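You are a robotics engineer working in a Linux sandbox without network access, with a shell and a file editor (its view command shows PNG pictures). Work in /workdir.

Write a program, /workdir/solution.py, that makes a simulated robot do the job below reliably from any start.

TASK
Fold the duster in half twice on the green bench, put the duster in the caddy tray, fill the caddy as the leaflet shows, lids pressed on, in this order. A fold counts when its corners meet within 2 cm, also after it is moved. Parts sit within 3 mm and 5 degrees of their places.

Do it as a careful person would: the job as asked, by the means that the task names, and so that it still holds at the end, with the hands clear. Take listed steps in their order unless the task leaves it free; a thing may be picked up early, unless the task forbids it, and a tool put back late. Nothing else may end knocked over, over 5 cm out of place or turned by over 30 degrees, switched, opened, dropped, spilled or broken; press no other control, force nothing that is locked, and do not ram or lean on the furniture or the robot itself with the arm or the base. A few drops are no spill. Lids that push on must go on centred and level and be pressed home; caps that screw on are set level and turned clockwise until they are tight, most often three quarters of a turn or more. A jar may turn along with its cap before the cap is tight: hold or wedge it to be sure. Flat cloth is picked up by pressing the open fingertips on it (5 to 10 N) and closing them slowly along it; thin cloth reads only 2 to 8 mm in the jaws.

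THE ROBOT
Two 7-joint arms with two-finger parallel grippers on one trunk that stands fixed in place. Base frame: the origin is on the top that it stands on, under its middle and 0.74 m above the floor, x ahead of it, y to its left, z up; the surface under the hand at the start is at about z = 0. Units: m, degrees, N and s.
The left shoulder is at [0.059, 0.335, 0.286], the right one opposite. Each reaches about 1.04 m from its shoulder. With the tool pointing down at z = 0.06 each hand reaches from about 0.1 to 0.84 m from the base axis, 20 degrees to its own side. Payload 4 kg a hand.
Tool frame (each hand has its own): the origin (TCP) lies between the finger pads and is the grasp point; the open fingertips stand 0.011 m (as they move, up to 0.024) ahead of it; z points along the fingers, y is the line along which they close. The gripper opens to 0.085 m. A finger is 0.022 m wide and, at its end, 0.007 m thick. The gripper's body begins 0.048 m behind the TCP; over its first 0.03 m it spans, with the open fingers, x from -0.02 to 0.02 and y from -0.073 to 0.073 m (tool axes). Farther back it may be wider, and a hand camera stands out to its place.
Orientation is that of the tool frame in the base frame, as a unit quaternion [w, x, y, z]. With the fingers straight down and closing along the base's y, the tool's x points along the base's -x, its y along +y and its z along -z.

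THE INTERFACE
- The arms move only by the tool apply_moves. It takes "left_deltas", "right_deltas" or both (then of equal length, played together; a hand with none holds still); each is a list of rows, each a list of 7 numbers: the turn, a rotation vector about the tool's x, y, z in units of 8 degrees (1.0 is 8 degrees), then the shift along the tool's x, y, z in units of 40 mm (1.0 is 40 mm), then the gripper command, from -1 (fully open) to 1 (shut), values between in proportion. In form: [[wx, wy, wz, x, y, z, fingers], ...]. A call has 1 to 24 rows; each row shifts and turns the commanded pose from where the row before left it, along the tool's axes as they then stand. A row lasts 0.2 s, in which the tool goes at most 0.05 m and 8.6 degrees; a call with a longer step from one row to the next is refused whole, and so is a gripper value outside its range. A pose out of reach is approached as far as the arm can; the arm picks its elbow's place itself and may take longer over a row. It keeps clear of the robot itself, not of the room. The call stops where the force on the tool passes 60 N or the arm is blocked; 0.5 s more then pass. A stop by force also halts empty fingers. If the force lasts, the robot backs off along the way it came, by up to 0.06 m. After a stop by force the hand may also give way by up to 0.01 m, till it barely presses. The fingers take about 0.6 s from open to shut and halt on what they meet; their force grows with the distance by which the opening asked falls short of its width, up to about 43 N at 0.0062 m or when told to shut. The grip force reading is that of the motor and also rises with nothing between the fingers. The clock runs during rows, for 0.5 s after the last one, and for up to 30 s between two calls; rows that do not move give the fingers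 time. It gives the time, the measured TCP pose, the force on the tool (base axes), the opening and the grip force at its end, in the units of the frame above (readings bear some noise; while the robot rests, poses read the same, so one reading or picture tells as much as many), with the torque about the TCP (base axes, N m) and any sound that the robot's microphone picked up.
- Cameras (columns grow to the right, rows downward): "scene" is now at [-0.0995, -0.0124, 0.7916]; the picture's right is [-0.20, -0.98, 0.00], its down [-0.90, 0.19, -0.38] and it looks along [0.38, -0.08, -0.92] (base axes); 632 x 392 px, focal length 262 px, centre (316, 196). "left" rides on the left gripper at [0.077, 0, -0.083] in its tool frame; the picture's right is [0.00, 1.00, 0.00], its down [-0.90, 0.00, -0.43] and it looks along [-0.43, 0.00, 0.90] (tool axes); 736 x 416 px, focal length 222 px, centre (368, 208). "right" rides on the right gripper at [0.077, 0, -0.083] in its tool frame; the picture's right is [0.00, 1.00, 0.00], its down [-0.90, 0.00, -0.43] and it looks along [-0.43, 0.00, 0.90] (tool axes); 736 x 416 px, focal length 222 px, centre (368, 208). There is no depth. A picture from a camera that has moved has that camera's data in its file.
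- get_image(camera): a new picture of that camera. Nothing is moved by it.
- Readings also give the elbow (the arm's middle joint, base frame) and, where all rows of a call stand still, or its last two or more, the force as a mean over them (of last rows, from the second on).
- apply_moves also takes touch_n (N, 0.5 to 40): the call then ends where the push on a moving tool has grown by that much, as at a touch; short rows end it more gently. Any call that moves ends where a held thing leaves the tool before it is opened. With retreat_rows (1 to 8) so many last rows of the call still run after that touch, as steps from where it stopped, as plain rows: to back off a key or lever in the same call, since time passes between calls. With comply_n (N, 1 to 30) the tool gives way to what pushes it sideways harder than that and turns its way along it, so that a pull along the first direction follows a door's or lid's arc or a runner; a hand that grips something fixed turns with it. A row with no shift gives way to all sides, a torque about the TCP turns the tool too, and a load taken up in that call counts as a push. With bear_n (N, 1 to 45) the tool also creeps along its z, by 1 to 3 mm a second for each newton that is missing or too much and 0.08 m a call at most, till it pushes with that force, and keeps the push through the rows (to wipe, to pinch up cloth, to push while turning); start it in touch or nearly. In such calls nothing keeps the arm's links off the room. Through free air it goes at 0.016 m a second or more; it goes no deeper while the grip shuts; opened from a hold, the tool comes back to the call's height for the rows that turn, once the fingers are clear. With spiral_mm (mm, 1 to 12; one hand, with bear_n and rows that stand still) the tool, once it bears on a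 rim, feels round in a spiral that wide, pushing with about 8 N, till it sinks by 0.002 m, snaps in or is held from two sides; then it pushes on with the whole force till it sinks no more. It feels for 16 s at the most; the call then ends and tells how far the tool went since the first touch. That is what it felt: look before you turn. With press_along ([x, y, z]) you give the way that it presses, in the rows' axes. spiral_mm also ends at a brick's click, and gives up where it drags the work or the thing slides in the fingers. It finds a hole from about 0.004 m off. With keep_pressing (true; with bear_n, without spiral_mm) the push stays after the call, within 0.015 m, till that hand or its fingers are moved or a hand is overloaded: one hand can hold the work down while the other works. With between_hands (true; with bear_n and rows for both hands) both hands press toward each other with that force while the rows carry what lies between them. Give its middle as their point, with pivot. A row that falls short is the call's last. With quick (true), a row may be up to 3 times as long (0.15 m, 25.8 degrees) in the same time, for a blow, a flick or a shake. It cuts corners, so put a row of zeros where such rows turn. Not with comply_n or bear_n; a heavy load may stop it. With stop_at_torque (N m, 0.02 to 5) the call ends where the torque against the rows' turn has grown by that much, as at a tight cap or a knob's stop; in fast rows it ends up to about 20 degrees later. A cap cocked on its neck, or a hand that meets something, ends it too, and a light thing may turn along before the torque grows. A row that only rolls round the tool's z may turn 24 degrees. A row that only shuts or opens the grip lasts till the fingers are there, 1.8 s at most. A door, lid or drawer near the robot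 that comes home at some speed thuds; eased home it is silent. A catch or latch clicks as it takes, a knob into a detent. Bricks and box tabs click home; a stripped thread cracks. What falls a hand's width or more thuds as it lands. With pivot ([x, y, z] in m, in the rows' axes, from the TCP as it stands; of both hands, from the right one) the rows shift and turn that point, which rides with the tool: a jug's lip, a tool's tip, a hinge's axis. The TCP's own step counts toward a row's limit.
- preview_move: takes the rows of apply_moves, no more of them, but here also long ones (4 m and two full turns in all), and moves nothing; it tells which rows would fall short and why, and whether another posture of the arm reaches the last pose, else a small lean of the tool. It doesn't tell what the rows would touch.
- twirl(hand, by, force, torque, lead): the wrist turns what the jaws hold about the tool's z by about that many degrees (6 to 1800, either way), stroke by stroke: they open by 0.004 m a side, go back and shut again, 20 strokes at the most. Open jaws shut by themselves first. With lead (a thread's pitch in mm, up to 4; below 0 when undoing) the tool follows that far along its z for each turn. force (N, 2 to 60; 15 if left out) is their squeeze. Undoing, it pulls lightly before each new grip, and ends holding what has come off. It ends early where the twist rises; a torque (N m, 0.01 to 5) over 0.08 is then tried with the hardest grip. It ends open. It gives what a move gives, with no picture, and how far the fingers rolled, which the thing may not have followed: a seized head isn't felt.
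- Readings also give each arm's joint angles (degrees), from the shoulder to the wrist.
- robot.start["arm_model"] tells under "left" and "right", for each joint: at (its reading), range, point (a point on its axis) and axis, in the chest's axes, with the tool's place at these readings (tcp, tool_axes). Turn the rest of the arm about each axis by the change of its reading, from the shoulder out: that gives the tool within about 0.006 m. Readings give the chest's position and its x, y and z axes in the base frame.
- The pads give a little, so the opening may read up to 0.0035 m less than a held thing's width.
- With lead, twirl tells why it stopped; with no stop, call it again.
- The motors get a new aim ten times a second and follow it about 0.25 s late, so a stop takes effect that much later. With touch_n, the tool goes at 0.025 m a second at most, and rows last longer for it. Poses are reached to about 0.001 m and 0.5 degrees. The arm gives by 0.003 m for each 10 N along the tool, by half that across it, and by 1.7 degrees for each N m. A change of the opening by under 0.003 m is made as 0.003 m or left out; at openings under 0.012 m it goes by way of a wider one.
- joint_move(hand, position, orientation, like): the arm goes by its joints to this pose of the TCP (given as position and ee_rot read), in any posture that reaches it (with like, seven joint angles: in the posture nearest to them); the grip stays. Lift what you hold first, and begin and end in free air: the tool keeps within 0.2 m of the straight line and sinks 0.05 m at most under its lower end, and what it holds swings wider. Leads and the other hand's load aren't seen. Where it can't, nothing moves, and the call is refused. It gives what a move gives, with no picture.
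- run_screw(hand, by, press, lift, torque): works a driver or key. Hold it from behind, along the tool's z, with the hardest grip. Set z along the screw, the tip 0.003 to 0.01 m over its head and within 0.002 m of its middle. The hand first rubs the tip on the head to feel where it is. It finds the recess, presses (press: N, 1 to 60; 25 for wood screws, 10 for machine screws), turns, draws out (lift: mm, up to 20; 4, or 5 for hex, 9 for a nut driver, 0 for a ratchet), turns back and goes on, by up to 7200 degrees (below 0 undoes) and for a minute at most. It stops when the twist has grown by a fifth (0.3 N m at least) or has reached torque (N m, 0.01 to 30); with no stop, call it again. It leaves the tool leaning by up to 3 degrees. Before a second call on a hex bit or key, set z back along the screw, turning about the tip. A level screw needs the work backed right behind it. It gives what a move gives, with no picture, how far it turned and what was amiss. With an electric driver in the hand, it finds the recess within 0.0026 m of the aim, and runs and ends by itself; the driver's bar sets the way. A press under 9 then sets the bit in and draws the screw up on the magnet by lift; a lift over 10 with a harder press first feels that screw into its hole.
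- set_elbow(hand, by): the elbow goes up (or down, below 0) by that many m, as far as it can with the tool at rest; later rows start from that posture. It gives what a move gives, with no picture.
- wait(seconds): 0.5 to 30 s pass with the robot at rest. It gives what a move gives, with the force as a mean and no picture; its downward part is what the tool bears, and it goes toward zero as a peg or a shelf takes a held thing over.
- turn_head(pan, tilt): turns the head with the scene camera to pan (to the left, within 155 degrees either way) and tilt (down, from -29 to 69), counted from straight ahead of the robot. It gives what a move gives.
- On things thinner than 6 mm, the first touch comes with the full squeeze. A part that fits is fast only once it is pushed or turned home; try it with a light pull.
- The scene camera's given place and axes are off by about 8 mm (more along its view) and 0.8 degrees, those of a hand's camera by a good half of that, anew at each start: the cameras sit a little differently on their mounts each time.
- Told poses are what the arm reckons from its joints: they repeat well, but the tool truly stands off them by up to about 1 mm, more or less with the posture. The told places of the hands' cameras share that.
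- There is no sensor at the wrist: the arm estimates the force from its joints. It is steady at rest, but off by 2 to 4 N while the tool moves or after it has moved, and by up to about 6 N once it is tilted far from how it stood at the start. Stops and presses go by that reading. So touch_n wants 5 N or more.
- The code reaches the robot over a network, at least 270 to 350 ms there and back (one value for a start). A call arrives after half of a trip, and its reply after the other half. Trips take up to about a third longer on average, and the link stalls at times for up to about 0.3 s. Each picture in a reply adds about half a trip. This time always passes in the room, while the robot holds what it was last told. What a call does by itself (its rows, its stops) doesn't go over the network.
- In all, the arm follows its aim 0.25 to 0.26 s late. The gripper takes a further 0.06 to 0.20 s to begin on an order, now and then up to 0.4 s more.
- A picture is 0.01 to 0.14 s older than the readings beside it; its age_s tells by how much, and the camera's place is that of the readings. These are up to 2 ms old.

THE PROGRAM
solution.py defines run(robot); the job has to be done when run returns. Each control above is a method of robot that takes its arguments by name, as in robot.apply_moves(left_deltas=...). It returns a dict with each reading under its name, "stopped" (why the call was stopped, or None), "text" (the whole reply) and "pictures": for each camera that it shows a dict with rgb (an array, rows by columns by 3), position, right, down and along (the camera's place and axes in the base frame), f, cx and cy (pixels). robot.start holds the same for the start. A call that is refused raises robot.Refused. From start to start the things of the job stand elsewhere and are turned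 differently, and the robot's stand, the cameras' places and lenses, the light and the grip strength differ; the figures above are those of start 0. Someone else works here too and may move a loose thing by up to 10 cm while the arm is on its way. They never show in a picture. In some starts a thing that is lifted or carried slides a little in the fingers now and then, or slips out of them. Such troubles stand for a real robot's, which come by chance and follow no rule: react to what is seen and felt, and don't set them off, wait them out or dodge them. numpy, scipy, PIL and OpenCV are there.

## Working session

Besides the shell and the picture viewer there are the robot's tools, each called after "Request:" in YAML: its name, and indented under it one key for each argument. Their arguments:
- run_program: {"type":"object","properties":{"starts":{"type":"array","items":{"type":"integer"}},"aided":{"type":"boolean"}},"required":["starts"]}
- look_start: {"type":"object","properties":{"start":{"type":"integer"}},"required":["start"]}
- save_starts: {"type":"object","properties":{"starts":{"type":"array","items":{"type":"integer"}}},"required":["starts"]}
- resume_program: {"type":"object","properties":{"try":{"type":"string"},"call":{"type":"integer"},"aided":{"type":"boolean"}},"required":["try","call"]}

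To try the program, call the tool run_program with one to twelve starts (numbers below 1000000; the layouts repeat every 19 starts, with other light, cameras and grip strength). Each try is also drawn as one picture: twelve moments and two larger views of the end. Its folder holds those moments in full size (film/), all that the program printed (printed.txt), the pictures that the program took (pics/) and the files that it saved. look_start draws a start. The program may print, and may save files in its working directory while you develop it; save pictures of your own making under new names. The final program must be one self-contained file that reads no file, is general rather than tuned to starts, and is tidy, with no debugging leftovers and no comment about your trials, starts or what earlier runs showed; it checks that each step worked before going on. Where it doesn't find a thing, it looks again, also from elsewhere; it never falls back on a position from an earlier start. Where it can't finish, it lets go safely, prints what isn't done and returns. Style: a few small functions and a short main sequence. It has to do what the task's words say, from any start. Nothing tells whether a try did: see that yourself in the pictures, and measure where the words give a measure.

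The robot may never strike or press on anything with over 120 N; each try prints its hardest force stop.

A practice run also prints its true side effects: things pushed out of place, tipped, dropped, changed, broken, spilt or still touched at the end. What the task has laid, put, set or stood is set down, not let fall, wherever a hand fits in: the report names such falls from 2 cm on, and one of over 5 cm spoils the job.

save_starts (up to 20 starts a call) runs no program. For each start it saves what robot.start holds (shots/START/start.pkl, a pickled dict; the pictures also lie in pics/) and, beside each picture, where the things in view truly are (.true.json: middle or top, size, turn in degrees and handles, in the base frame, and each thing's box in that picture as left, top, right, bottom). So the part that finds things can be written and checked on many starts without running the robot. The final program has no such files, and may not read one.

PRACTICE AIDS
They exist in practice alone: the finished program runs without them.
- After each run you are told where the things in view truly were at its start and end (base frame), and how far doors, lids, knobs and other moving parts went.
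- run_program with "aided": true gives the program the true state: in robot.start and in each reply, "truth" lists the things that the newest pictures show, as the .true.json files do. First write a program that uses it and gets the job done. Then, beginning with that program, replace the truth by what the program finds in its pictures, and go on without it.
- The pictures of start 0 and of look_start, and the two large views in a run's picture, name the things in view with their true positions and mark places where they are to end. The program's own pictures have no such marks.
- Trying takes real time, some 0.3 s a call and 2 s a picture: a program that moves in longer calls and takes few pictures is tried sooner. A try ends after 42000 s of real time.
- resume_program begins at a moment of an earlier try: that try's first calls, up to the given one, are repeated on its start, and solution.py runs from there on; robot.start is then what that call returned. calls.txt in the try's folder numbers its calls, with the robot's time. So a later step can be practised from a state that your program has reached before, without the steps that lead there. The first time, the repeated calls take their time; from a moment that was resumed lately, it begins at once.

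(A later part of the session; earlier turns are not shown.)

View /workdir/v/a.png

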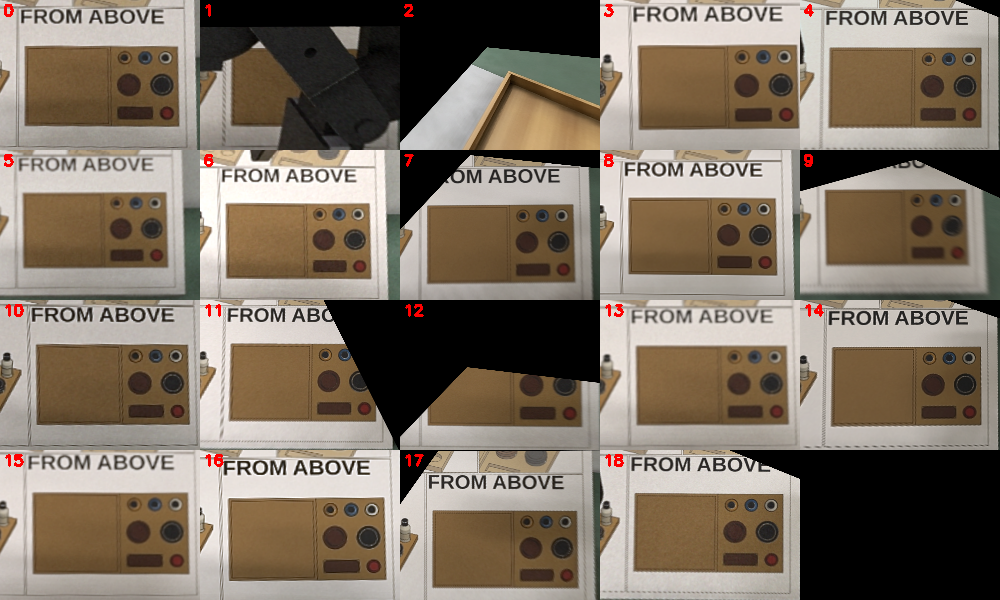

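```bash
cd /workdir && python3 - <<'E'
def sub(p,*pairs):
    s=open(p).read()
    for a,b in zip(pairs[::2],pairs[1::2]):
        assert s.count(a)==1,(p,a,s.count(a)); s=s.replace(a,b)
    open(p,'w').write(s)
open('dev/ed.py','w').write('''def sub(p,*pairs):
    p=p if '/' in p else [f for f in __import__('glob').glob('/workdir/src/*.py') if p in f][0]
    s=open(p).read()
    for a,b in zip(pairs[::2],pairs[1::2]):
        assert s.count(a)==1,(p,a,s.count(a)); s=s.replace(a,b)
    open(p,'w').write(s)
''')
sub('src/20_arm.py','radii = np.r_[np.full(7, 0.06), np.linspace(0.06, 0.046, 7),','radii = np.r_[np.linspace(0.06, 0.088, 7), np.linspace(0.06, 0.046, 7),')
sub('src/30_rig.py','centres[:, :7], radii[:7] - 0.005))','centres[:, :7], np.full(7, 0.055)))',
'''        """Run rows, and make sure that nothing but a touch that was asked for cut them short."""''',
'''        """Run rows, and make sure that nothing cut them short but a touch or a seat that they felt for."""''',
'''            if stop and "touch_n" in options and "as much as was asked" in stop:''',
'''            if stop and ("as much as was asked" in stop or "it sank" in stop):''')
sub('src/55_parts.py','''    def middle(self, frame):
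        return apply(frame, Z * self.height / 2)
''','''    def middle(self, frame):
        return apply(frame, Z * self.height / 2)

    def seated(self, caddy):
        """Whether it was last seen in its place."""
        return (self.frame is not None and angle_between(self.frame[:3, 2], Z) < 7
                and norm(self.middle(self.frame) - self.middle(caddy @ self.home)) < 0.0045)
''',
'''def find_parts(rig, parts, pictures, others=()):
    """Set the frames of the parts that the pictures show, and forget those of the rest."""
    spots, found = {colour: spots_of(rig, colour, pictures) for colour in {part.colour for part in parts}}, []
''','''def find_parts(rig, parts, pictures):
    """Set the frames of the parts that the pictures show, and forget those of the rest. The first may be at home."""
    spots = {colour: spots_of(rig, colour, pictures) for colour in {part.colour for part in parts}}
    found = [(parts[0], *refine(parts[0], rig.room.caddy @ parts[0].home, pictures, (0.002,) * 3 + (0.05,) * 3))]
    home = found[0][1]
''',
'''(*parts, *others) if other.frame is not None]
        if part.frame is None and quality > 0.25 and all(''','''rig.parts if other.frame is not None and frame is not home]
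        if part.frame is None and quality > 0.25 and all(''')
sub('src/70_fill.py','''    track_caddy(rig.room, pictures, 0.005, (12, 9, 6, 4, 3, 2, 2))
    find_parts(rig, parts, pictures, [p for p in rig.parts if p not in parts])
    for part in parts:
        if part.frame is not None and (rest := settled(rig, part, part.frame)) is not None:
''','''    track_caddy(rig, pictures, 0.005, (12, 9, 6, 4, 3, 2, 2))
    find_parts(rig, parts, pictures)
    for part in parts:
        if part.frame is not None and not part.seated(rig.room.caddy) and (rest := settled(rig, part, part.frame)) is not None:
''',
'''    move.grip = inv(moved(values))
    if move.homeward:
        before = rig.room.caddy
        if not track_caddy(rig.room, [picture]):
''','''    move.grip, part.frame = inv(moved(values)), rig.tool(HAND) @ moved(values)
    if move.homeward:
        before = rig.room.caddy
        if not track_caddy(rig, [picture]):
''',
'''rig.force(HAND), rig.state['text'][-400:])''','''rig.force(HAND))''')
s=open('src/70_fill.py').read()
s=s[:s.index('def move_part')]+'''def move_part(rig, part):
    """Make one move with a part: into its place, or into a better pose for that."""
    move, way = plan_move(rig, part)
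    log(part.name, 'call', rig.robot.n, 't', rig.robot.t, 'home', move.homeward, 'tilt', round(angle_between(part.frame[:3, 2], Z)),
        'pitch', [round(angle_between((f @ move.grip)[:3, 2], -Z)) for f in (part.frame, move.goal)], 'swings', len(way[1]))
    rig.jaws({HAND: move.opening})
    rig.go(HAND, way)
    take(rig, move)
    try:
        rig.glide({HAND: carry_path(rig, move, rig.tool(HAND))}, 0.12)
        check_grip(rig, move)
    except Trouble:
        if rig.width(HAND) > move.width - 0.005:
            rig.glide({HAND: [shifted(rig.tool(HAND), -0.15 * Z)]}, 0.025, touch_n=6)
        raise
    put(rig, move)
    look_at(rig, part, (0.002, 0.002, 0.002, 0.05, 0.05, 0.05))
    if not move.homeward:
        part.frame = settled(rig, part, part.frame)
    elif part.seated(rig.room.caddy):
        part.frame = move.goal
    else:
        raise Trouble(f"the {part.name} does not sit in its place")


def let_go(rig, hand):
    """Open the fingers a little and lift the hand clear."""
    with suppress(Trouble):
        rig.jaws({hand: min(rig.width(hand) + 0.016, FULL_OPEN)}, 3)
    with suppress(Trouble):
        rig.glide({hand: [raised(rig.tool(hand), min(rig.tool(hand)[2, 3] + 0.07, 0.16))]}, 0.08)


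def fit_part(rig, part):
    """Get a part into its place, and a lid pressed on."""
    rig.heard.clear()
    for _ in range(12):
        try:
            if part.frame is None:
                survey(rig, rig.parts[rig.parts.index(part):])
            elif not part.seated(rig.room.caddy):
                move_part(rig, part)
            else:
                return press_lid(rig, part) if part.name.endswith("lid") else None
        except Trouble as trouble:
            log('TROUBLE', trouble)
            print(f"{part.name}: {trouble}; trying again")
            part.frame = None
            let_go(rig, HAND)
    raise Trouble(f"the {part.name} is not in its place")
'''
open('src/70_fill.py','w').write(s)
sub('src/10_geom.py','import itertools\n','import itertools\nfrom contextlib import suppress\n')
E
cat dev/exp_base.py dev/exp5.py dev/exp6.py
```

```text
def tip(point,R): return pose(np.array(point)-R[:,2]*.0245,R)
def near_yaw(yaw,ref): return ref+(yaw-ref+90)%180-90
def tips_of(rig,hands=HANDS): return {h:apply(rig.tool(h),(0,0,.0245)) for h in hands}
def tips2(rig): return np.array(list(tips_of(rig).values()))
def st(rig,tips,yaws,leans,square=False):
    F,bad=rig.stance(tips,yaws,leans,square)
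    if bad>.008: log('  stance short',bad,{h:np.round(p,3).tolist() for h,p in tips.items()})
    return F
def pinch(rig,points,yaws,leans,opening=.035,bear=8,then=()):
    rig.jaws({h:opening for h in points})
    low=st(rig,{h:level(p,.003) for h,p in points.items()},yaws,leans,True)
    low={h:shifted(f,Z*.011*abs(f[2,0])) for h,f in low.items()}
    F=[st(rig,*w) for w in then]
    rig.line_up({h:[shifted(low[h],Z*.05),low[h],*[f[h] for f in F]] for h in points})
    rig.glide({h:[low[h]] for h in points},.08)
    g0=1-2*opening/.085
    rows=np.c_[np.zeros((13,6)),[g0,g0,g0,g0,*np.linspace(g0,1,8),1]]
    for h in points: rig.opening[h]=0
    rig.play({h:rows for h in points},bear_n=bear)
    log('pinched call',rig.robot.n,[(h,rig.width(h),round(float(angle_between(rig.tool(h)[:3,2],-Z)))) for h in points])
def carry(rig,ways,speed=.12):
    F=[st(rig,*w) for w in ways]
    rig.glide({h:[f[h] for f in F] for h in F[0]},speed)
def release(rig,hands,w=.03,sweep={}):
    rig.jaws({h:w for h in hands},4)
    rig.glide({h:[shifted(rig.tool(h),sweep.get(h,Z*.01)),shifted(rig.tool(h),Z*.03+sweep.get(h,0)*1.2),shifted(rig.tool(h),Z*.06+sweep.get(h,0))] for h in hands},.07)
def overview(rig,c,tag,p=None):
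    rig.jaws({'left':.085})
    rig.travel('right',pose([c[0]-.0,c[1]+.03,.2],downward(-120,0)))
    rig.travel('left',pose([.44,c[1]+.45,.24],downward(200,-15)))
    return true_duster(rig,'left',tag)
def pair(l,r,lean=10,twist=0):
    b=bearing(l-r); return {'left':l,'right':r},{'left':b+180+twist,'right':b+180-twist},{'left':min(lean,15),'right':-lean}
STARTS={0: [0.4246, 0.1769, 0.2967], 1: [0.4418, 0.1262, 0.2593], 2: [0.4563, 0.056, 0.2677], 3: [0.4394, 0.1358, 0.2863], 4: [0.4511, 0.089, 0.2742], 5: [0.4522, 0.0832, 0.3067], 6: [0.3758, 0.0249, 0.2672], 7: [0.4154, 0.1979, 0.2984], 8: [0.3738, 0.0318, 0.3255], 9: [0.4453, 0.1134, 0.2506], 10: [0.5443, 0.2646, 0.2614], 11: [0.4461, 0.1124, 0.2299], 12: [0.5435, 0.009, 0.3041], 13: [0.4335, 0.1531, 0.2801], 14: [0.5361, 0.0898, 0.2304], 15: [0.3685, 0.0771, 0.3325], 16: [0.4225, 0.181, 0.3017], 17: [0.4461, 0.1124, 0.2301], 18: [0.5351, 0.0937, 0.2929]}
def which(rig): return min(STARTS,key=lambda s:norm(np.subtract(STARTS[s],rig.robot.start['left_position'])))
def run(robot):
    rig=Rig(Spy(robot)); c=np.array(true_things(rig,'care caddy')[0]['centre']); rig.board=rig.caddy=pose(level(c))
    if hasattr(robot,'rig'): robot.rig=rig
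    try: cloth(rig,c)
    except Trouble as e: log('TROUBLE',e); print('TROUBLE',e)
VAR={0:('bis',.035,.014),1:('edge',.04,.010),5:('bis',.03,.011),9:('edge',.035,.012),2:('bis',.035,.014),3:('edge',.04,.010)}
def cloth(rig,c):
    rig.var=VAR.get(which(rig),VAR[0]); log(rig.var)
    spread(rig,c); fold1(rig,c); fold2(rig,c)
def grips(rig,A,B,side):
    kind,op,ins=rig.var; e=unit(level(A-B)); d=turn(Z,90*side)@e
    if kind=='bis': return np.array([A+unit(d-e)*ins,B+unit(d+e)*ins]),45*side,op,e,d
    return np.array([A-e*.012+d*ins,B+e*.012+d*ins]),0,op,e,d
def spread(rig,c):
    Ym=c[1]+.48
    rig.glide({h:[pose(level(rig.tool(h)[:3,3],.2),downward())] for h in HANDS})
    C=true_duster(rig); m=np.array(true_things(rig,'duster')[0]['centre'])
    b=unit(level(m-C[3])); yaw=near_yaw(bearing(b)-90,215)
    pinch(rig,{'left':C[3]+b*.014},{'left':yaw},{'left':0},.035)
    carry(rig,[({'left':p},{'left':yaw},{'left':0}) for p in (level(C[3],.03),np.array([.56,c[1]+.35,.05]),np.array([.62,c[1]+.35,.02]))])
    release(rig,['left'])
    C=overview(rig,c,'pulled')
    e=unit(level(C[1]-C[0])); b=bearing(e); d=unit(level(C[3]-C[0])); e1=turn(Z,90)@d
    half=.135
    def both(x,y,z,b,lean,half=half,tw=0): return pair(np.array([x,y,z])+half*heading(b),np.array([x,y,z])-half*heading(b),lean,tw)
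    m=(C[0]+C[1])/2; h0=norm(level(C[0]-C[1]))/2-.012
    up=[both(m[0],m[1],.04,b,10,h0,-35),both(.47,Ym-.02,.17,(b+95)/2,25,(h0+half)/2,-15),both(.56,Ym,.33,95,35),both(.62,Ym+.013,.32,95,35)]
    down=[both(x,Ym+(x-.47)*.087,z,95,l,half,tw) for x,z,l,tw in ((.62,.28,35,0),(.59,.24,35,0),(.47,.11,25,-15),(.33,.01,10,-45))]
    pinch(rig,*pair(C[1]+unit(d-e1)*.015,C[0]+unit(d+e1)*.015,5,-45),then=up+down)
    true_duster(rig,'left','pinched'); look(rig,'right')
    carry(rig,up)
    true_duster(rig,'scene','hang')
    carry(rig,down)
    true_duster(rig,'left','laid'); look(rig,'right')
    release(rig,HANDS,.03,{'left':heading(140)*.03,'right':heading(230)*.03})
def report(rig,tag,C,idx,e,d):
    B=np.array([e,d,Z])*1000; log('  REL',tag,*[(B@(C[i]-t)).round() for i,t in zip(idx,tips2(rig))])
def fold1(rig,c):
    C=overview(rig,c,'flat')
    if true_things(rig,'duster')[0]['lies_open']<.85: raise Trouble('not flat')
    o=np.argsort(C[:,1]); rt=sorted(o[:2],key=lambda i:-C[i,0]); lf=sorted(o[2:],key=lambda i:-C[i,0])
    P,tw,op,e,d=grips(rig,*C[rt],1)
    pinch(rig,*pair(*P,5,tw),op,then=[pair(*(P+Z*.15),5),pair(*(P+d*.16+Z*.01),5,-tw)])
    C=true_duster(rig,'left','pinched'); look(rig,'right'); report(rig,'pinched',C,rt,e,d)
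    P=tips2(rig)
    carry(rig,[pair(*(P*[1,1,0]+d*a+Z*z),5,tw*t) for a,z,t in ((0,.02,1),(-.01,.08,.5),(-.01,.15,0))],.08)
    C=true_duster(rig,'left','raised'); look(rig,'right'); P=tips2(rig); report(rig,'raised',C,rt,e,d)
    e=unit(level(C[lf[0]]-C[lf[1]])); d=turn(Z,90)@e
    Q=np.array([C[lf[0]]-e*.012-d*.022,C[lf[1]]+e*.012-d*.022])
    carry(rig,[pair(*((P+(Q-P)*a)*[1,1,0]+Z*z),5,-tw*a) for a,z in ((.3,.125),(.6,.085),(.85,.04),(1,.008))],.06)
    C=true_duster(rig,'left','over'); look(rig,'right'); report(rig,'over',C,rt,e,d); T=tips2(rig)
    k=tw/45
    release(rig,HANDS,.025,{'left':unit(d+e*k)*.035,'right':unit(d-e*k)*.035})
    rig.pairs=rt,lf; rig.T=T,e,d
def fold2(rig,c):
    C=overview(rig,c,'fold1'); rt,lf=rig.pairs; T,e,d=rig.T; B=np.array([e,d,Z])*1000
    log('  REL released',*((C[rt]-T*[1,1,0])@B.T).round(),'GAPS',*((C[rt]-C[lf])@B.T).round())
    d=unit(level(C[lf[0]]-C[lf[1]])); e=turn(Z,90)@d
    B,A=(C[rt]+C[lf])/2
    P,tw,op,e,d=grips(rig,A,A-e*.145,-1)
    pinch(rig,*pair(*P,15,tw),op,then=[pair(*(P+d*.14+Z*.1),15),pair(*(P+d*.265+Z*.015),15,-tw)])
    C=true_duster(rig,'left','pinched2'); look(rig,'right')
    P=tips2(rig); Q=np.array([B-e*.012-d*.022,B-e*.133-d*.022])
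    carry(rig,[pair(*((P+(Q-P)*a)*[1,1,0]+Z*z),15,tw*(1-2*a)) for a,z in ((.03,.02),(.25,.08),(.5,.105),(.75,.08),(.92,.04),(1,.014))],.08)
    true_duster(rig,'left','over2'); look(rig,'right'); log('tips',*tips2(rig))
    k=-tw/45
    release(rig,HANDS,.025,{'left':unit(d+e*k)*.035,'right':unit(d-e*k)*.035})
    C=overview(rig,c,'fold2'); log('GAP',norm(C[:,None]-C).max())
def cloth(rig,c):
    c=level(c)
    rig.robot.get_image(camera='scene')
    def view(h,x,y,z,yaw,lean):
        rig.travel(h,pose(c+[x,y,z],downward(yaw,lean))); look(rig,h); log(h,x,y,yaw,'call',rig.robot.n,'t',rig.robot.t,np.degrees(rig.joints(h)).round())
    rig.glide({h:[pose(level(rig.tool(h)[:3,3],.24),downward())] for h in HANDS})
    view('left',-.02,.5,.2,0,-15)
    view('right',-.0,-.08,.17,0,-10)
    L=true_things(rig,'caddy leaflet')
    if L:
        p=np.array(L[0]['centre'])-c; view('right',p[0]-.15,min(p[1],.05),.17,0,45)
    view('right',-.11,-.25,.2,0,-12)
    view('right',-.10,.02,.17,-90,-15)
    view('right',-.08,-.10,.18,-180,0)
    view('right',-.05,-.34,.18,-90,-15)
    view('left',-.0,.15,.17,0,-10)
    view('left',-.05,.08,.17,270,-15)
    view('left',-.07,.15,.17,180,-15)
    view('left',.0,.45,.24,200,-15)
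```

```bash
cd /workdir && ls runs | tr '\n' ' '; echo; for d in runs/01[12]_*; do echo $d $(ls $d/pics/*.png | wc -l); grep -E "pulled|flat|fold1|fold2|GAP|TROUBLE" $d/log.txt | cut -c1-200; done | head -60
```

```text
002_start0 003_start0 004_start0 005_start0 005_start1 005_start16 005_start5 006_start0 007_start2 008_start0 008_start1 008_start5 009_start0 009_start1 009_start5 010_start0 010_start1 010_start5 010_start9 011_start5 012_start0 012_start1 012_start2 012_start3 012_start5 012_start9 013_start0 013_start1 013_start10 013_start13 013_start15 013_start16 013_start3 013_start5 013_start6 013_start8 014_start0 014_start6 015_start20 015_start21 015_start23 015_start26 015_start27 015_start28 015_start30 015_start31 015_start33 015_start34 015_start36 015_start37 
runs/011_start5 35
runs/012_start0 11
[   58] pulled call 13 t 37.2 duster [[0.385, 0.23, 0.001], [0.335, 0.414, 0.001], [0.548, 0.357, 0.001], [0.623, 0.242, 0.001]] 0.59 0.048
[  186] flat call 33 t 87.8 duster [[0.518, 0.513, 0.001], [0.31, 0.502, 0.001], [0.511, 0.563, 0.001], [0.555, 0.405, 0.009]] 0.49 0.054
[  186] TROUBLE not flat
runs/012_start1 23
[   53] pulled call 13 t 35.1 duster [[0.389, 0.215, 0.001], [0.384, 0.388, 0.001], [0.602, 0.238, 0.001], [0.642, 0.195, 0.001]] 0.47 0.05
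[  163] flat call 32 t 83.4 duster [[0.319, 0.172, 0.001], [0.3, 0.454, 0.001], [0.587, 0.484, 0.001], [0.603, 0.198, 0.011]] 0.99 0.011
[  286] fold1 call 53 t 138.4 duster [[0.309, 0.358, 0.018], [0.306, 0.35, 0.001], [0.598, 0.39, 0.001], [0.592, 0.39, 0.002]] 0.5 0.018
[  286]   REL released [8.0, 29.0, 2.0] [-15.0, 23.0, 18.0] GAPS [-6.0, 1.0, 1.0] [4.0, 8.0, 17.0]
[  430] fold2 call 70 t 188.5 duster [[0.609, 0.407, 0.01], [0.595, 0.38, 0.02], [0.581, 0.403, 0.001], [0.578, 0.405, 0.001]] 0.28 0.022
[  430] GAP 0.0357
runs/012_start2 11
[   61] pulled call 13 t 38.0 duster [[0.39, 0.137, 0.001], [0.338, 0.313, 0.001], [0.581, 0.25, 0.001], [0.624, 0.13, 0.001]] 0.56 0.053
[  164] flat call 33 t 83.9 duster [[0.524, 0.431, 0.001], [0.305, 0.407, 0.001], [0.556, 0.471, 0.001], [0.595, 0.301, 0.001]] 0.44 0.064
[  164] TROUBLE not flat
runs/012_start3 11
[   45] pulled call 13 t 37.1 duster [[0.265, 0.293, 0.001], [0.25, 0.381, 0.011], [0.421, 0.365, 0.001], [0.422, 0.278, 0.001]] 0.25 0.057
[  178] flat call 33 t 85.6 duster [[0.295, 0.166, 0.001], [0.295, 0.44, 0.022], [0.575, 0.445, 0.008], [0.552, 0.151, 0.001]] 0.89 0.024
[  179] TROUBLE the arms cannot work together there
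runs/012_start5 23
[   75] pulled call 14 t 43.7 duster [[0.416, 0.117, 0.001], [0.384, 0.317, 0.001], [0.544, 0.193, 0.001], [0.641, 0.13, 0.001]] 0.51 0.053
[  236] flat call 34 t 105.3 duster [[0.328, 0.118, 0.001], [0.301, 0.404, 0.001], [0.585, 0.435, 0.001], [0.612, 0.148, 0.014]] 0.99 0.014
[  367] fold1 call 53 t 159.4 duster [[0.3, 0.312, 0.019], [0.293, 0.308, 0.001], [0.582, 0.319, 0.001], [0.566, 0.321, 0.013]] 0.5 0.019
[  367]   REL released [-14.0, 22.0, 13.0] [-19.0, 43.0, 19.0] GAPS [-16.0, 4.0, 12.0] [7.0, 3.0, 18.0]
[  483] fold2 call 70 t 201.8 duster [[0.574, 0.333, 0.007], [0.432, 0.206, 0.011], [0.571, 0.317, 0.001], [0.561, 0.329, 0.001]] 0.27 0.029
[  483] GAP 0.1905
runs/012_start9 7
[   48] pulled call 13 t 36.0 duster [[0.384, 0.213, 0.001], [0.362, 0.382, 0.001], [0.563, 0.286, 0.001], [0.634, 0.195, 0.001]] 0.49 0.052
[  145] TROUBLE stopped in row 22 (right hand): the held thing left the tool; the commanded pose is now the measured one
```

```bash
cd /workdir && python3 - <<'E'
import sys; sys.path.insert(0,'dev')
from rec import *
F=sorted(glob.glob('runs/012_start1/pics/*.png')); print([f.split('/')[-1] for f in F])
L=[f for f in F if 'left' in f and '/000' not in f]
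ims=[cv2.imread(f) for f in L]
for im,f in zip(ims,L): cv2.putText(im,f.split('/')[-1],(3,15),0,.5,(255,255,255),1)
sel=[0,3,4,6,7,8,9,10][:8]; print(len(L))
ims=[ims[i] for i in sel if i<len(ims)]; ims+=[ims[0]*0]*(len(ims)%2)
cv2.imwrite('v/a.png',np.vstack([np.hstack(ims[i:i+2]) for i in range(0,len(ims),2)]))
E
```

```text
['000_left.png', '000_right.png', '000_scene.png', '002_scene.png', '017_left.png', '025_left.png', '027_right.png', '031_scene.png', '034_left.png', '035_right.png', '043_left.png', '054_left.png', '055_right.png', '057_left.png', '058_right.png', '062_left.png', '063_right.png', '071_left.png', '079_left.png', '080_right.png', '084_left.png', '085_right.png', '093_left.png']
11
```

View /workdir/v/a.png

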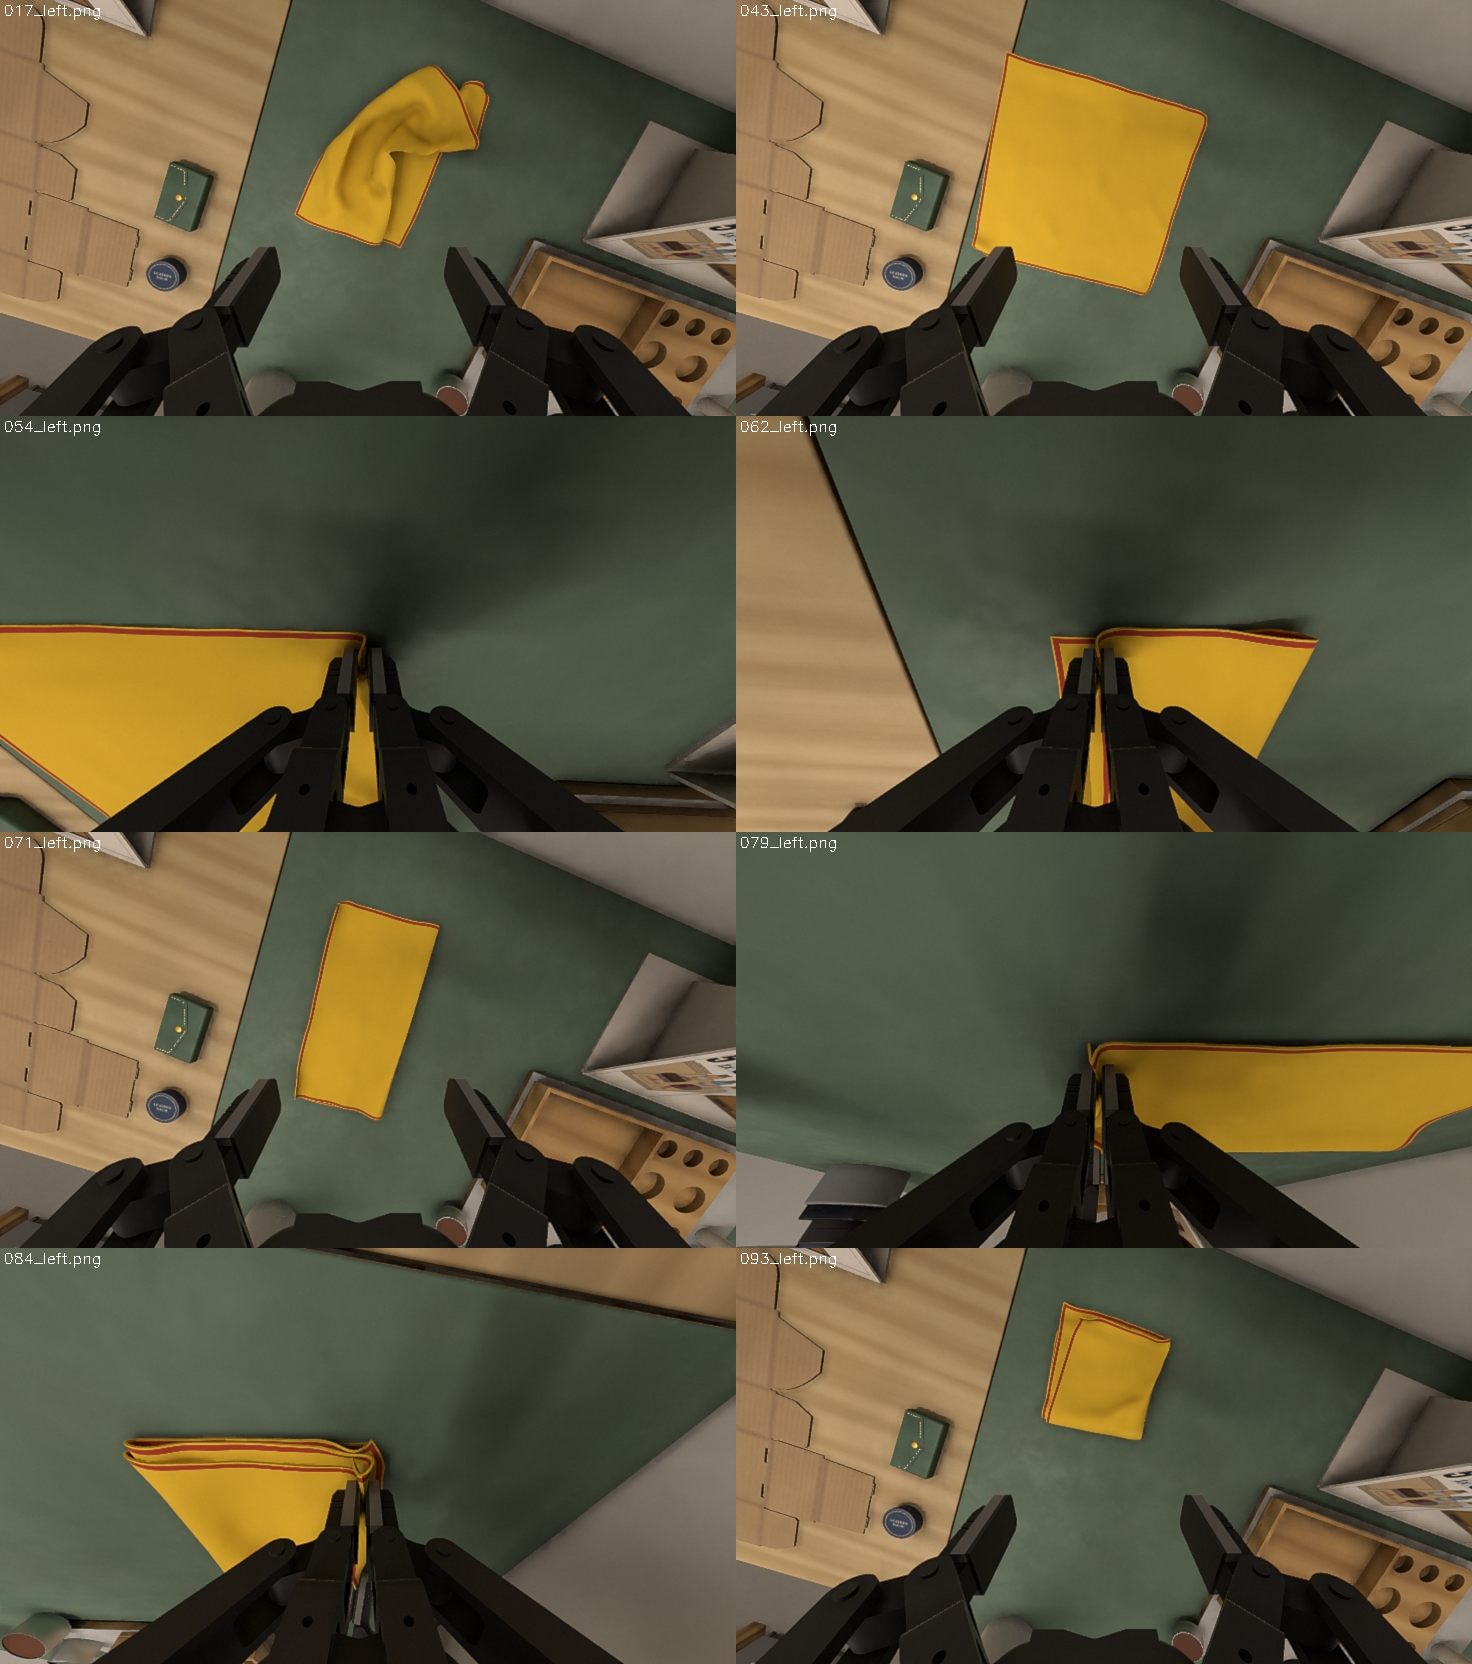

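```bash
cd /workdir && cat > dev/t_col.py <<'E'
import sys; sys.path.insert(0,'dev')
from rec import *
ns=load_src(); globals().update({k:v for k,v in ns.items() if k[:2]!='__'})
out=[]
for run in sorted(glob.glob('runs/013_start*')):
    r=Rec(ns,run); I=[i for i,x in enumerate(r.shots) if x['cam']=='left']
    if len(I)<5: continue
    r.pic(I[0]); p=r.pic(I[-1]); d=[t for t in r.shots[I[-1]]['truth'] if t['name']=='duster'][0]
    g=np.stack(np.meshgrid(np.arange(.14,-.14,-.001),np.arange(.14,-.14,-.001),[0],indexing='ij'),-1)[:,:,0]+level(d['centre'],.002)
    px=p.project(g); T=sample(p.tones,px); m=T[...,2]>.8
    print(run,*[np.percentile(T[m][:,k],[2,50,98]).round(2) for k in range(3)],np.percentile(T[...,1][grown(m,4)],[99,99.8]).round(2))
    im=sample(bgr(p),px).astype(np.uint8); dots(im,(.14-(np.array(d['own_corners'])-d['centre'])[:,[1,0]])*1000,(255,0,255),r=2)
    a=np.dstack([(T[...,2]*180).clip(0,255)]*3).astype(np.uint8); b=np.dstack([((T[...,1]-.1)*500).clip(0,255)]*3).astype(np.uint8)
    out.append(np.vstack([im,a,b]))
cv2.imwrite('v/a.png',np.hstack(out[:6]))
E
python3 dev/t_col.py
```

```text
runs/013_start0 [-1.19 -0.39 -0.12] [0.17 0.21 0.52] [0.87 1.19 1.57] [0.56 0.67]
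runs/013_start10 [-1.18 -0.5  -0.24] [0.17 0.22 0.5 ] [0.86 1.18 1.66] [0.54 0.63]
runs/013_start13 [-1.24 -0.57 -0.24] [0.18 0.22 0.51] [0.85 1.16 1.71] [0.54 0.67]
runs/013_start15 [-1.29 -0.5  -0.23] [0.19 0.22 0.48] [0.87 1.17 1.62] [0.52 0.62]
runs/013_start16 [-1.36 -0.53 -0.16] [0.15 0.21 0.47] [0.84 1.19 1.79] [0.51 0.6 ]
runs/013_start3 [-1.2  -0.45 -0.2 ] [0.19 0.22 0.47] [0.88 1.2  1.58] [0.5  0.58]
runs/013_start5 [-1.09 -0.47 -0.23] [0.17 0.21 0.37] [0.86 1.14 1.53] [0.43 0.53]
runs/013_start6 [-1.41 -0.48 -0.22] [0.18 0.22 0.39] [0.87 1.18 1.62] [0.41 0.47]
runs/013_start8 [-1.21 -0.48 -0.21] [0.18 0.21 0.39] [0.87 1.17 1.57] [0.42 0.48]
```

View /workdir/v/a.png

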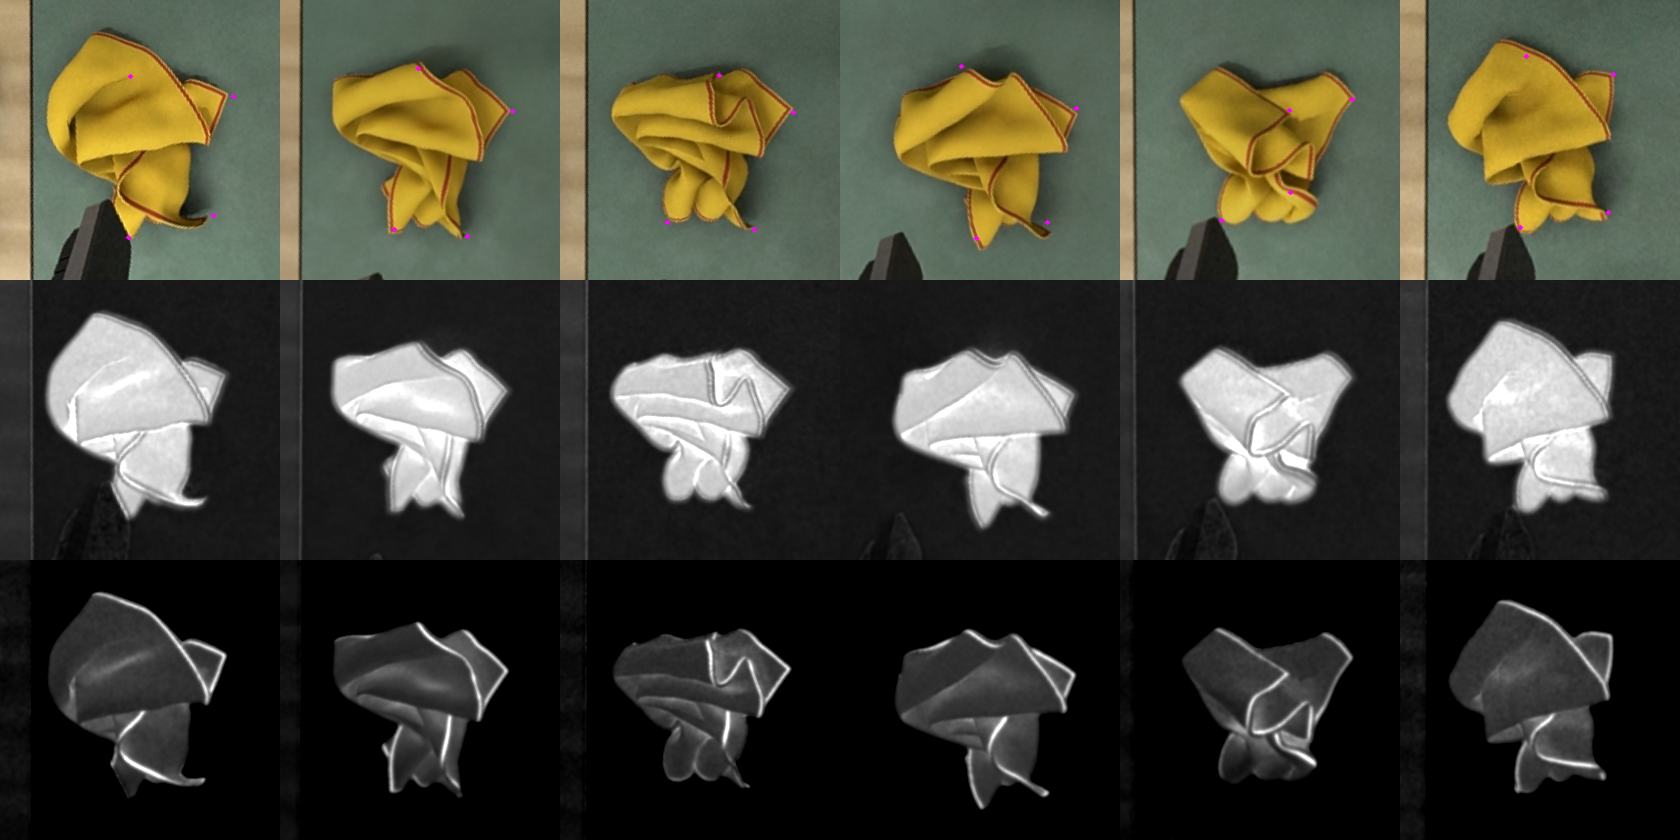

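```bash
cd /workdir && for s in 0 1 2 3 5 9; do echo "== $s"; grep -E "pinched call|stance|call [0-9]+ stop" runs/012_start$s/log.txt | sed -E 's/^\[ *[0-9]+\] //' | cut -c1-110; done; python3 - <<'E'
import sys; sys.path.insert(0,'dev')
from rec import *
ims=[]
for s in (0,2,9,1,5,3):
    F=sorted(glob.glob(f'runs/012_start{s}/pics/*.png')); R=[f for f in F if 'right' in f and '/000' not in f][0]; L=[f for f in F if 'left' in f and '/000' not in f]
    row=[cv2.imread(L[0])[30:290,230:530],cv2.imread(L[1])[130:390,218:518],cv2.imread(R)[130:390,218:518]]
    cv2.putText(row[0],str(s),(3,15),0,.5,(255,255,255),1); ims.append(np.vstack(row))
cv2.imwrite('v/a.png',np.hstack(ims))
for s in (0,2,9,1):
  for n,kw,d in calls(f'runs/012_start{s}'):
    if 'bear_n' in kw and 'right_deltas' in kw: print(s,[(d[h+'_position'][2],d[h+'_wrist_force'],d[h+'_grip_width']) for h in ('left','right')]); break
E
```

```text
== 0
pinched call 6 [('left', 0.0016, 0)]
pinched call 18 [('left', 0.0029, 5), ('right', 0.0016, 5)]
pinched call 19 t 57.8 duster [[0.392, 0.239, 0.001], [0.35, 0.408, 0.001], [0.546, 0.358, 0.001], [0.614, 0.2
== 1
pinched call 6 [('left', 0.002, 0)]
pinched call 18 [('left', 0.0023, 5), ('right', 0.0017, 5)]
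pinched call 19 t 53.7 duster [[0.401, 0.227, 0.001], [0.396, 0.377, 0.001], [0.595, 0.243, 0.001], [0.642, 0.
pinched call 38 [('left', 0.0064, 5), ('right', 0.0023, 5)]
pinched call 39 t 106.7 duster [[0.317, 0.183, 0.002], [0.304, 0.445, 0.001], [0.593, 0.472, 0.001], [0.594, 0
pinched call 58 [('left', 0.0032, 24), ('right', 0.0023, 16)]
== 2
pinched call 6 [('left', 0.0019, 0)]
pinched call 18 [('left', 0.0019, 5), ('right', 0.0, 5)]
pinched call 19 t 54.2 duster [[0.399, 0.144, 0.001], [0.351, 0.307, 0.001], [0.58, 0.252, 0.001], [0.618, 0.1
== 3
pinched call 6 [('left', 0.0, 0)]
pinched call 18 [('left', 0.0021, 29), ('right', 0.0021, 30)]
pinched call 19 t 53.6 duster [[0.235, 0.302, 0.01], [0.253, 0.359, 0.026], [0.422, 0.365, 0.001], [0.427, 0.2
  stance short 0.0112 {'left': [0.541, 0.162, 0.003], 'right': [0.308, 0.175, 0.003]}
== 5
pinched call 6 [('left', 0.0041, 0)]
pinched call 19 [('left', 0.002, 5), ('right', 0.0015, 5)]
pinched call 20 t 75.3 duster [[0.429, 0.131, 0.001], [0.398, 0.309, 0.001], [0.542, 0.194, 0.001], [0.641, 0.
pinched call 39 [('left', 0.0032, 5), ('right', 0.002, 5)]
pinched call 40 t 133.3 duster [[0.34, 0.129, 0.001], [0.308, 0.395, 0.001], [0.593, 0.425, 0.001], [0.602, 0.
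pinched call 58 [('left', 0.002, 15), ('right', 0.0028, 15)]
== 9
pinched call 6 [('left', 0.0016, 0)]
pinched call 18 [('left', 0.0024, 4), ('right', 0.0019, 5)]
pinched call 19 t 63.1 duster [[0.396, 0.225, 0.001], [0.375, 0.374, 0.001], [0.563, 0.286, 0.001], [0.633, 0.
  call 21 stopped in row 22 (right hand): the held thing left the tool; the commanded pose is now the measured
0 [(0.0262, [2.9, -2.3, 7.8], 0.0029), (0.0246, [1.7, 0.0, 7.4], 0.0016)]
2 [(0.026, [2.3, -2.0, 8.5], 0.0019), (0.0264, [-0.3, 2.0, 8.4], 0.0)]
9 [(0.0255, [0.8, -1.1, 9.6], 0.0024), (0.0268, [0.3, -0.9, 8.6], 0.0019)]
1 [(0.0264, [2.1, -1.9, 7.5], 0.0023), (0.026, [0.9, 0.4, 8.2], 0.0017)]
```

View /workdir/v/a.png

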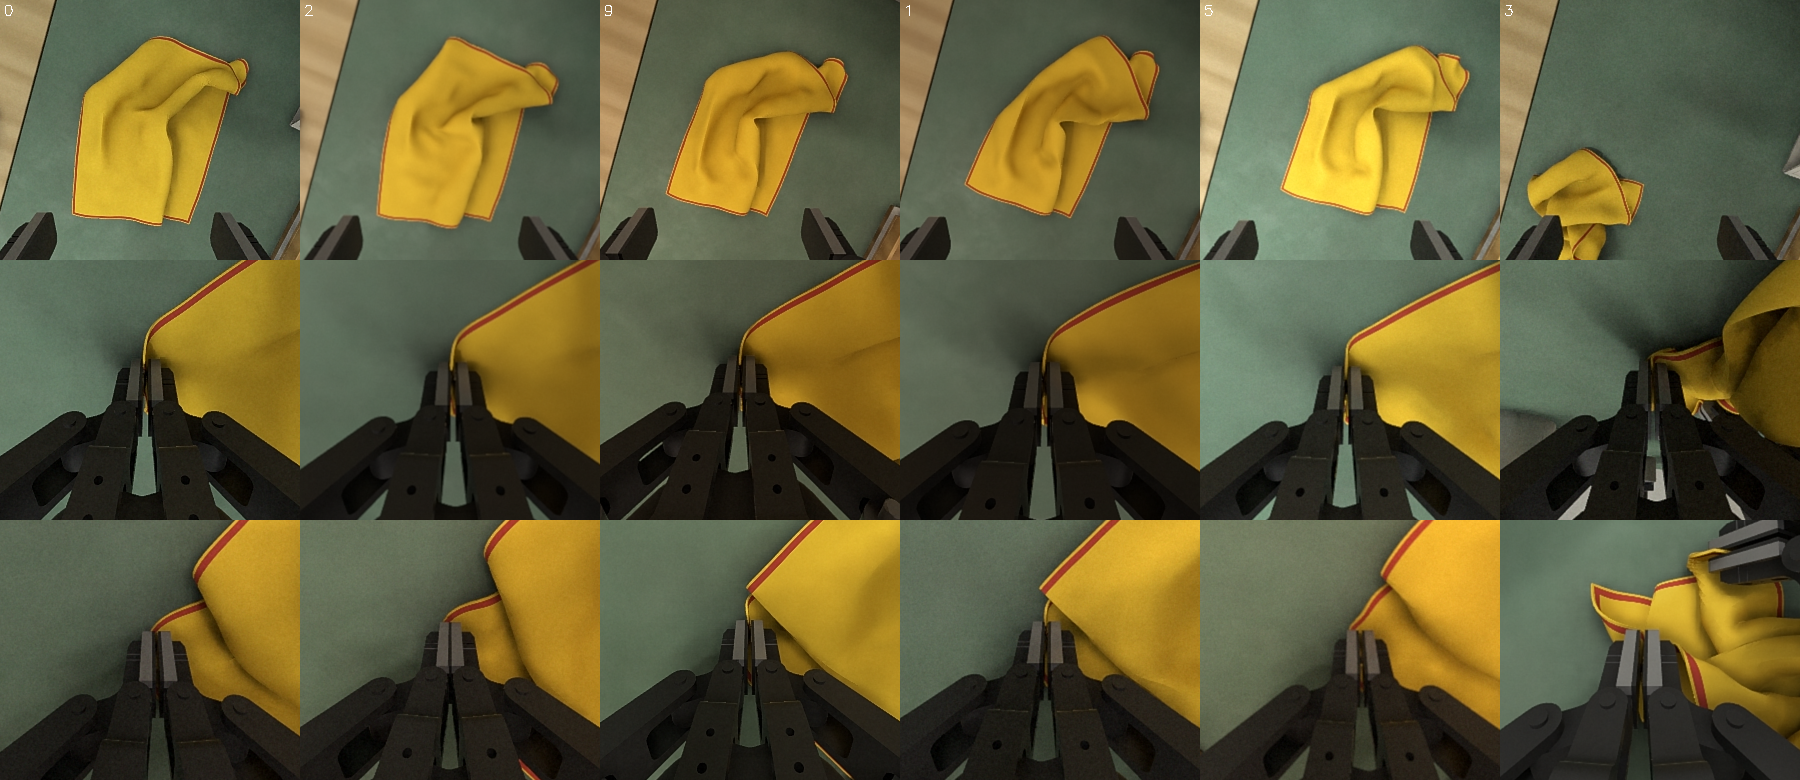

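```bash
cd /workdir && for s in 1 5; do echo "== $s"; sed -n '/flat call/,$p' runs/012_start$s/log.txt | sed -E 's/^\[ *[0-9]+\] //; s/, /,/g; s/0\././g' | cut -c1-150; done; python3 - <<'E'
import sys; sys.path.insert(0,'dev')
from rec import *
ims=[cv2.imread(f'runs/012_start1/pics/{n}.png') for n in ('057_left','058_right','080_right','085_right')]
cv2.imwrite('v/a.png',np.vstack([np.hstack(ims[:2]),np.hstack(ims[2:])]))
from truth_tab import truth
for s in range(19):
    T=truth(s); T=list(T.values()) if isinstance(T,dict) else T; T=[x for t in T for x in (t if isinstance(t,list) else [t])]
    c=[t for t in T if t['name']=='care caddy'][0]['centre']
    print(s,c[:2],[(t['name'].split()[-1],round(t['centre'][0],2),round(t['centre'][1]-c[1],2)) for t in T if t['name'].split()[0] in('small','polish','shine','duster') and t['centre'][1]-c[1]>.1])
E
```

```text
== 1
flat call 32 t 83.4 duster [[.319,.172,.001],[.3,.454,.001],[.587,.484,.001],[.603,.198,.011]] .99 .011
pinched call 38 [('left',.0064,5),('right',.0023,5)]
pinched call 39 t 106.7 duster [[.317,.183,.002],[.304,.445,.001],[.593,.472,.001],[.594,.209,.015]] .94 .017
  REL pinched [3.0,1.0,13.0] [-15.0,-.0,.0]
raised call 42 t 111.3 duster [[.318,.173,.146],[.312,.357,.001],[.597,.384,.001],[.593,.197,.159]] .67 .161
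  REL raised [3.0,-.0,13.0] [-14.0,.0,.0]
over call 46 t 119.3 duster [[.311,.335,.01],[.305,.349,.001],[.598,.389,.001],[.589,.361,.021]] .48 .024
  REL over [2.0,.0,13.0] [-15.0,-.0,1.0]
fold1 call 53 t 138.4 duster [[.309,.358,.018],[.306,.35,.001],[.598,.39,.001],[.592,.39,.002]] .5 .018
  REL released [8.0,29.0,2.0] [-15.0,23.0,18.0] GAPS [-6.0,1.0,1.0] [4.0,8.0,17.0]
pinched call 58 [('left',.0032,24),('right',.0023,16)]
pinched2 call 59 t 158.0 duster [[.31,.365,.001],[.316,.347,.0],[.576,.403,.001],[.57,.403,.002]] .48 .019
over2 call 63 t 166.6 duster [[.568,.401,.014],[.572,.383,.01],[.58,.403,.001],[.577,.404,.001]] .24 .027
tips [.5768,.3764,.0155] [.5905,.2539,.0084]
fold2 call 70 t 188.5 duster [[.609,.407,.01],[.595,.38,.02],[.581,.403,.001],[.578,.405,.001]] .28 .022
GAP .0357
== 5
flat call 34 t 105.3 duster [[.328,.118,.001],[.301,.404,.001],[.585,.435,.001],[.612,.148,.014]] .99 .014
pinched call 39 [('left',.0032,5),('right',.002,5)]
pinched call 40 t 133.3 duster [[.34,.129,.001],[.308,.395,.001],[.593,.425,.001],[.602,.154,.014]] .98 .014
  REL pinched [.0,.0,13.0] [-.0,1.0,-.0]
raised call 43 t 137.5 duster [[.341,.118,.144],[.31,.29,.001],[.593,.325,.001],[.602,.144,.157]] .65 .157
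  REL raised [1.0,-.0,13.0] [1.0,-.0,-1.0]
over call 46 t 144.1 duster [[.325,.271,.011],[.307,.296,.001],[.593,.32,.001],[.584,.3,.021]] .46 .031
  REL over [1.0,-1.0,13.0] [.0,-.0,-1.0]
fold1 call 53 t 159.4 duster [[.3,.312,.019],[.293,.308,.001],[.582,.319,.001],[.566,.321,.013]] .5 .019
  REL released [-14.0,22.0,13.0] [-19.0,43.0,19.0] GAPS [-16.0,4.0,12.0] [7.0,3.0,18.0]
pinched call 58 [('left',.002,15),('right',.0028,15)]
pinched2 call 59 t 177.8 duster [[.308,.304,.017],[.289,.309,.001],[.574,.313,.001],[.558,.316,.013]] .5 .017
over2 call 63 t 185.7 duster [[.547,.312,.024],[.442,.202,.018],[.571,.315,.001],[.563,.317,.001]] .24 .029
tips [.5512,.3085,.0109] [.5551,.182,.0055]
fold2 call 70 t 201.8 duster [[.574,.333,.007],[.432,.206,.011],[.571,.317,.001],[.561,.329,.001]] .27 .029
GAP .1905
0 [0.415, -0.107] [('duster', 0.36, 0.53), ('tin', 0.2, 0.16)]
1 [0.365, -0.157] [('duster', 0.39, 0.52), ('tin', 0.18, 0.2), ('tin', 0.17, 0.11)]
2 [0.415, -0.207] [('duster', 0.39, 0.51), ('tin', 0.21, 0.19)]
3 [0.365, -0.157] [('duster', 0.34, 0.52), ('tin', 0.2, 0.15)]
4 [0.415, -0.157] [('duster', 0.39, 0.5), ('tin', 0.22, 0.17)]
5 [0.415, -0.207] [('duster', 0.4, 0.49), ('tin', 0.21, 0.16)]
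6 [0.415, -0.207] [('duster', 0.35, 0.52), ('tin', 0.22, 0.18), ('tin', 0.28, 0.1)]
7 [0.415, -0.107] [('duster', 0.41, 0.46), ('tin', 0.23, 0.2)]
8 [0.415, -0.207] [('duster', 0.33, 0.54), ('tin', 0.26, 0.17)]
9 [0.365, -0.157] [('duster', 0.39, 0.53), ('tin', 0.16, 0.17)]
10 [0.415, -0.107] [('duster', 0.44, 0.51), ('tin', 0.23, 0.15)]
11 [0.365, -0.157] [('duster', 0.38, 0.48), ('tin', 0.2, 0.15)]
12 [0.415, -0.207] [('duster', 0.4, 0.5), ('tin', 0.25, 0.15)]
13 [0.415, -0.107] [('duster', 0.45, 0.52), ('tin', 0.27, 0.14), ('tin', 0.2, 0.12)]
14 [0.415, -0.207] [('duster', 0.42, 0.53), ('tin', 0.24, 0.17)]
15 [0.415, -0.207] [('duster', 0.38, 0.46), ('tin', 0.23, 0.18)]
16 [0.415, -0.107] [('duster', 0.37, 0.5), ('tin', 0.2, 0.16)]
17 [0.365, -0.157] [('duster', 0.29, 0.49), ('tin', 0.15, 0.2)]
18 [0.415, -0.157] [('duster', 0.34, 0.51), ('tin', 0.22, 0.14)]
```

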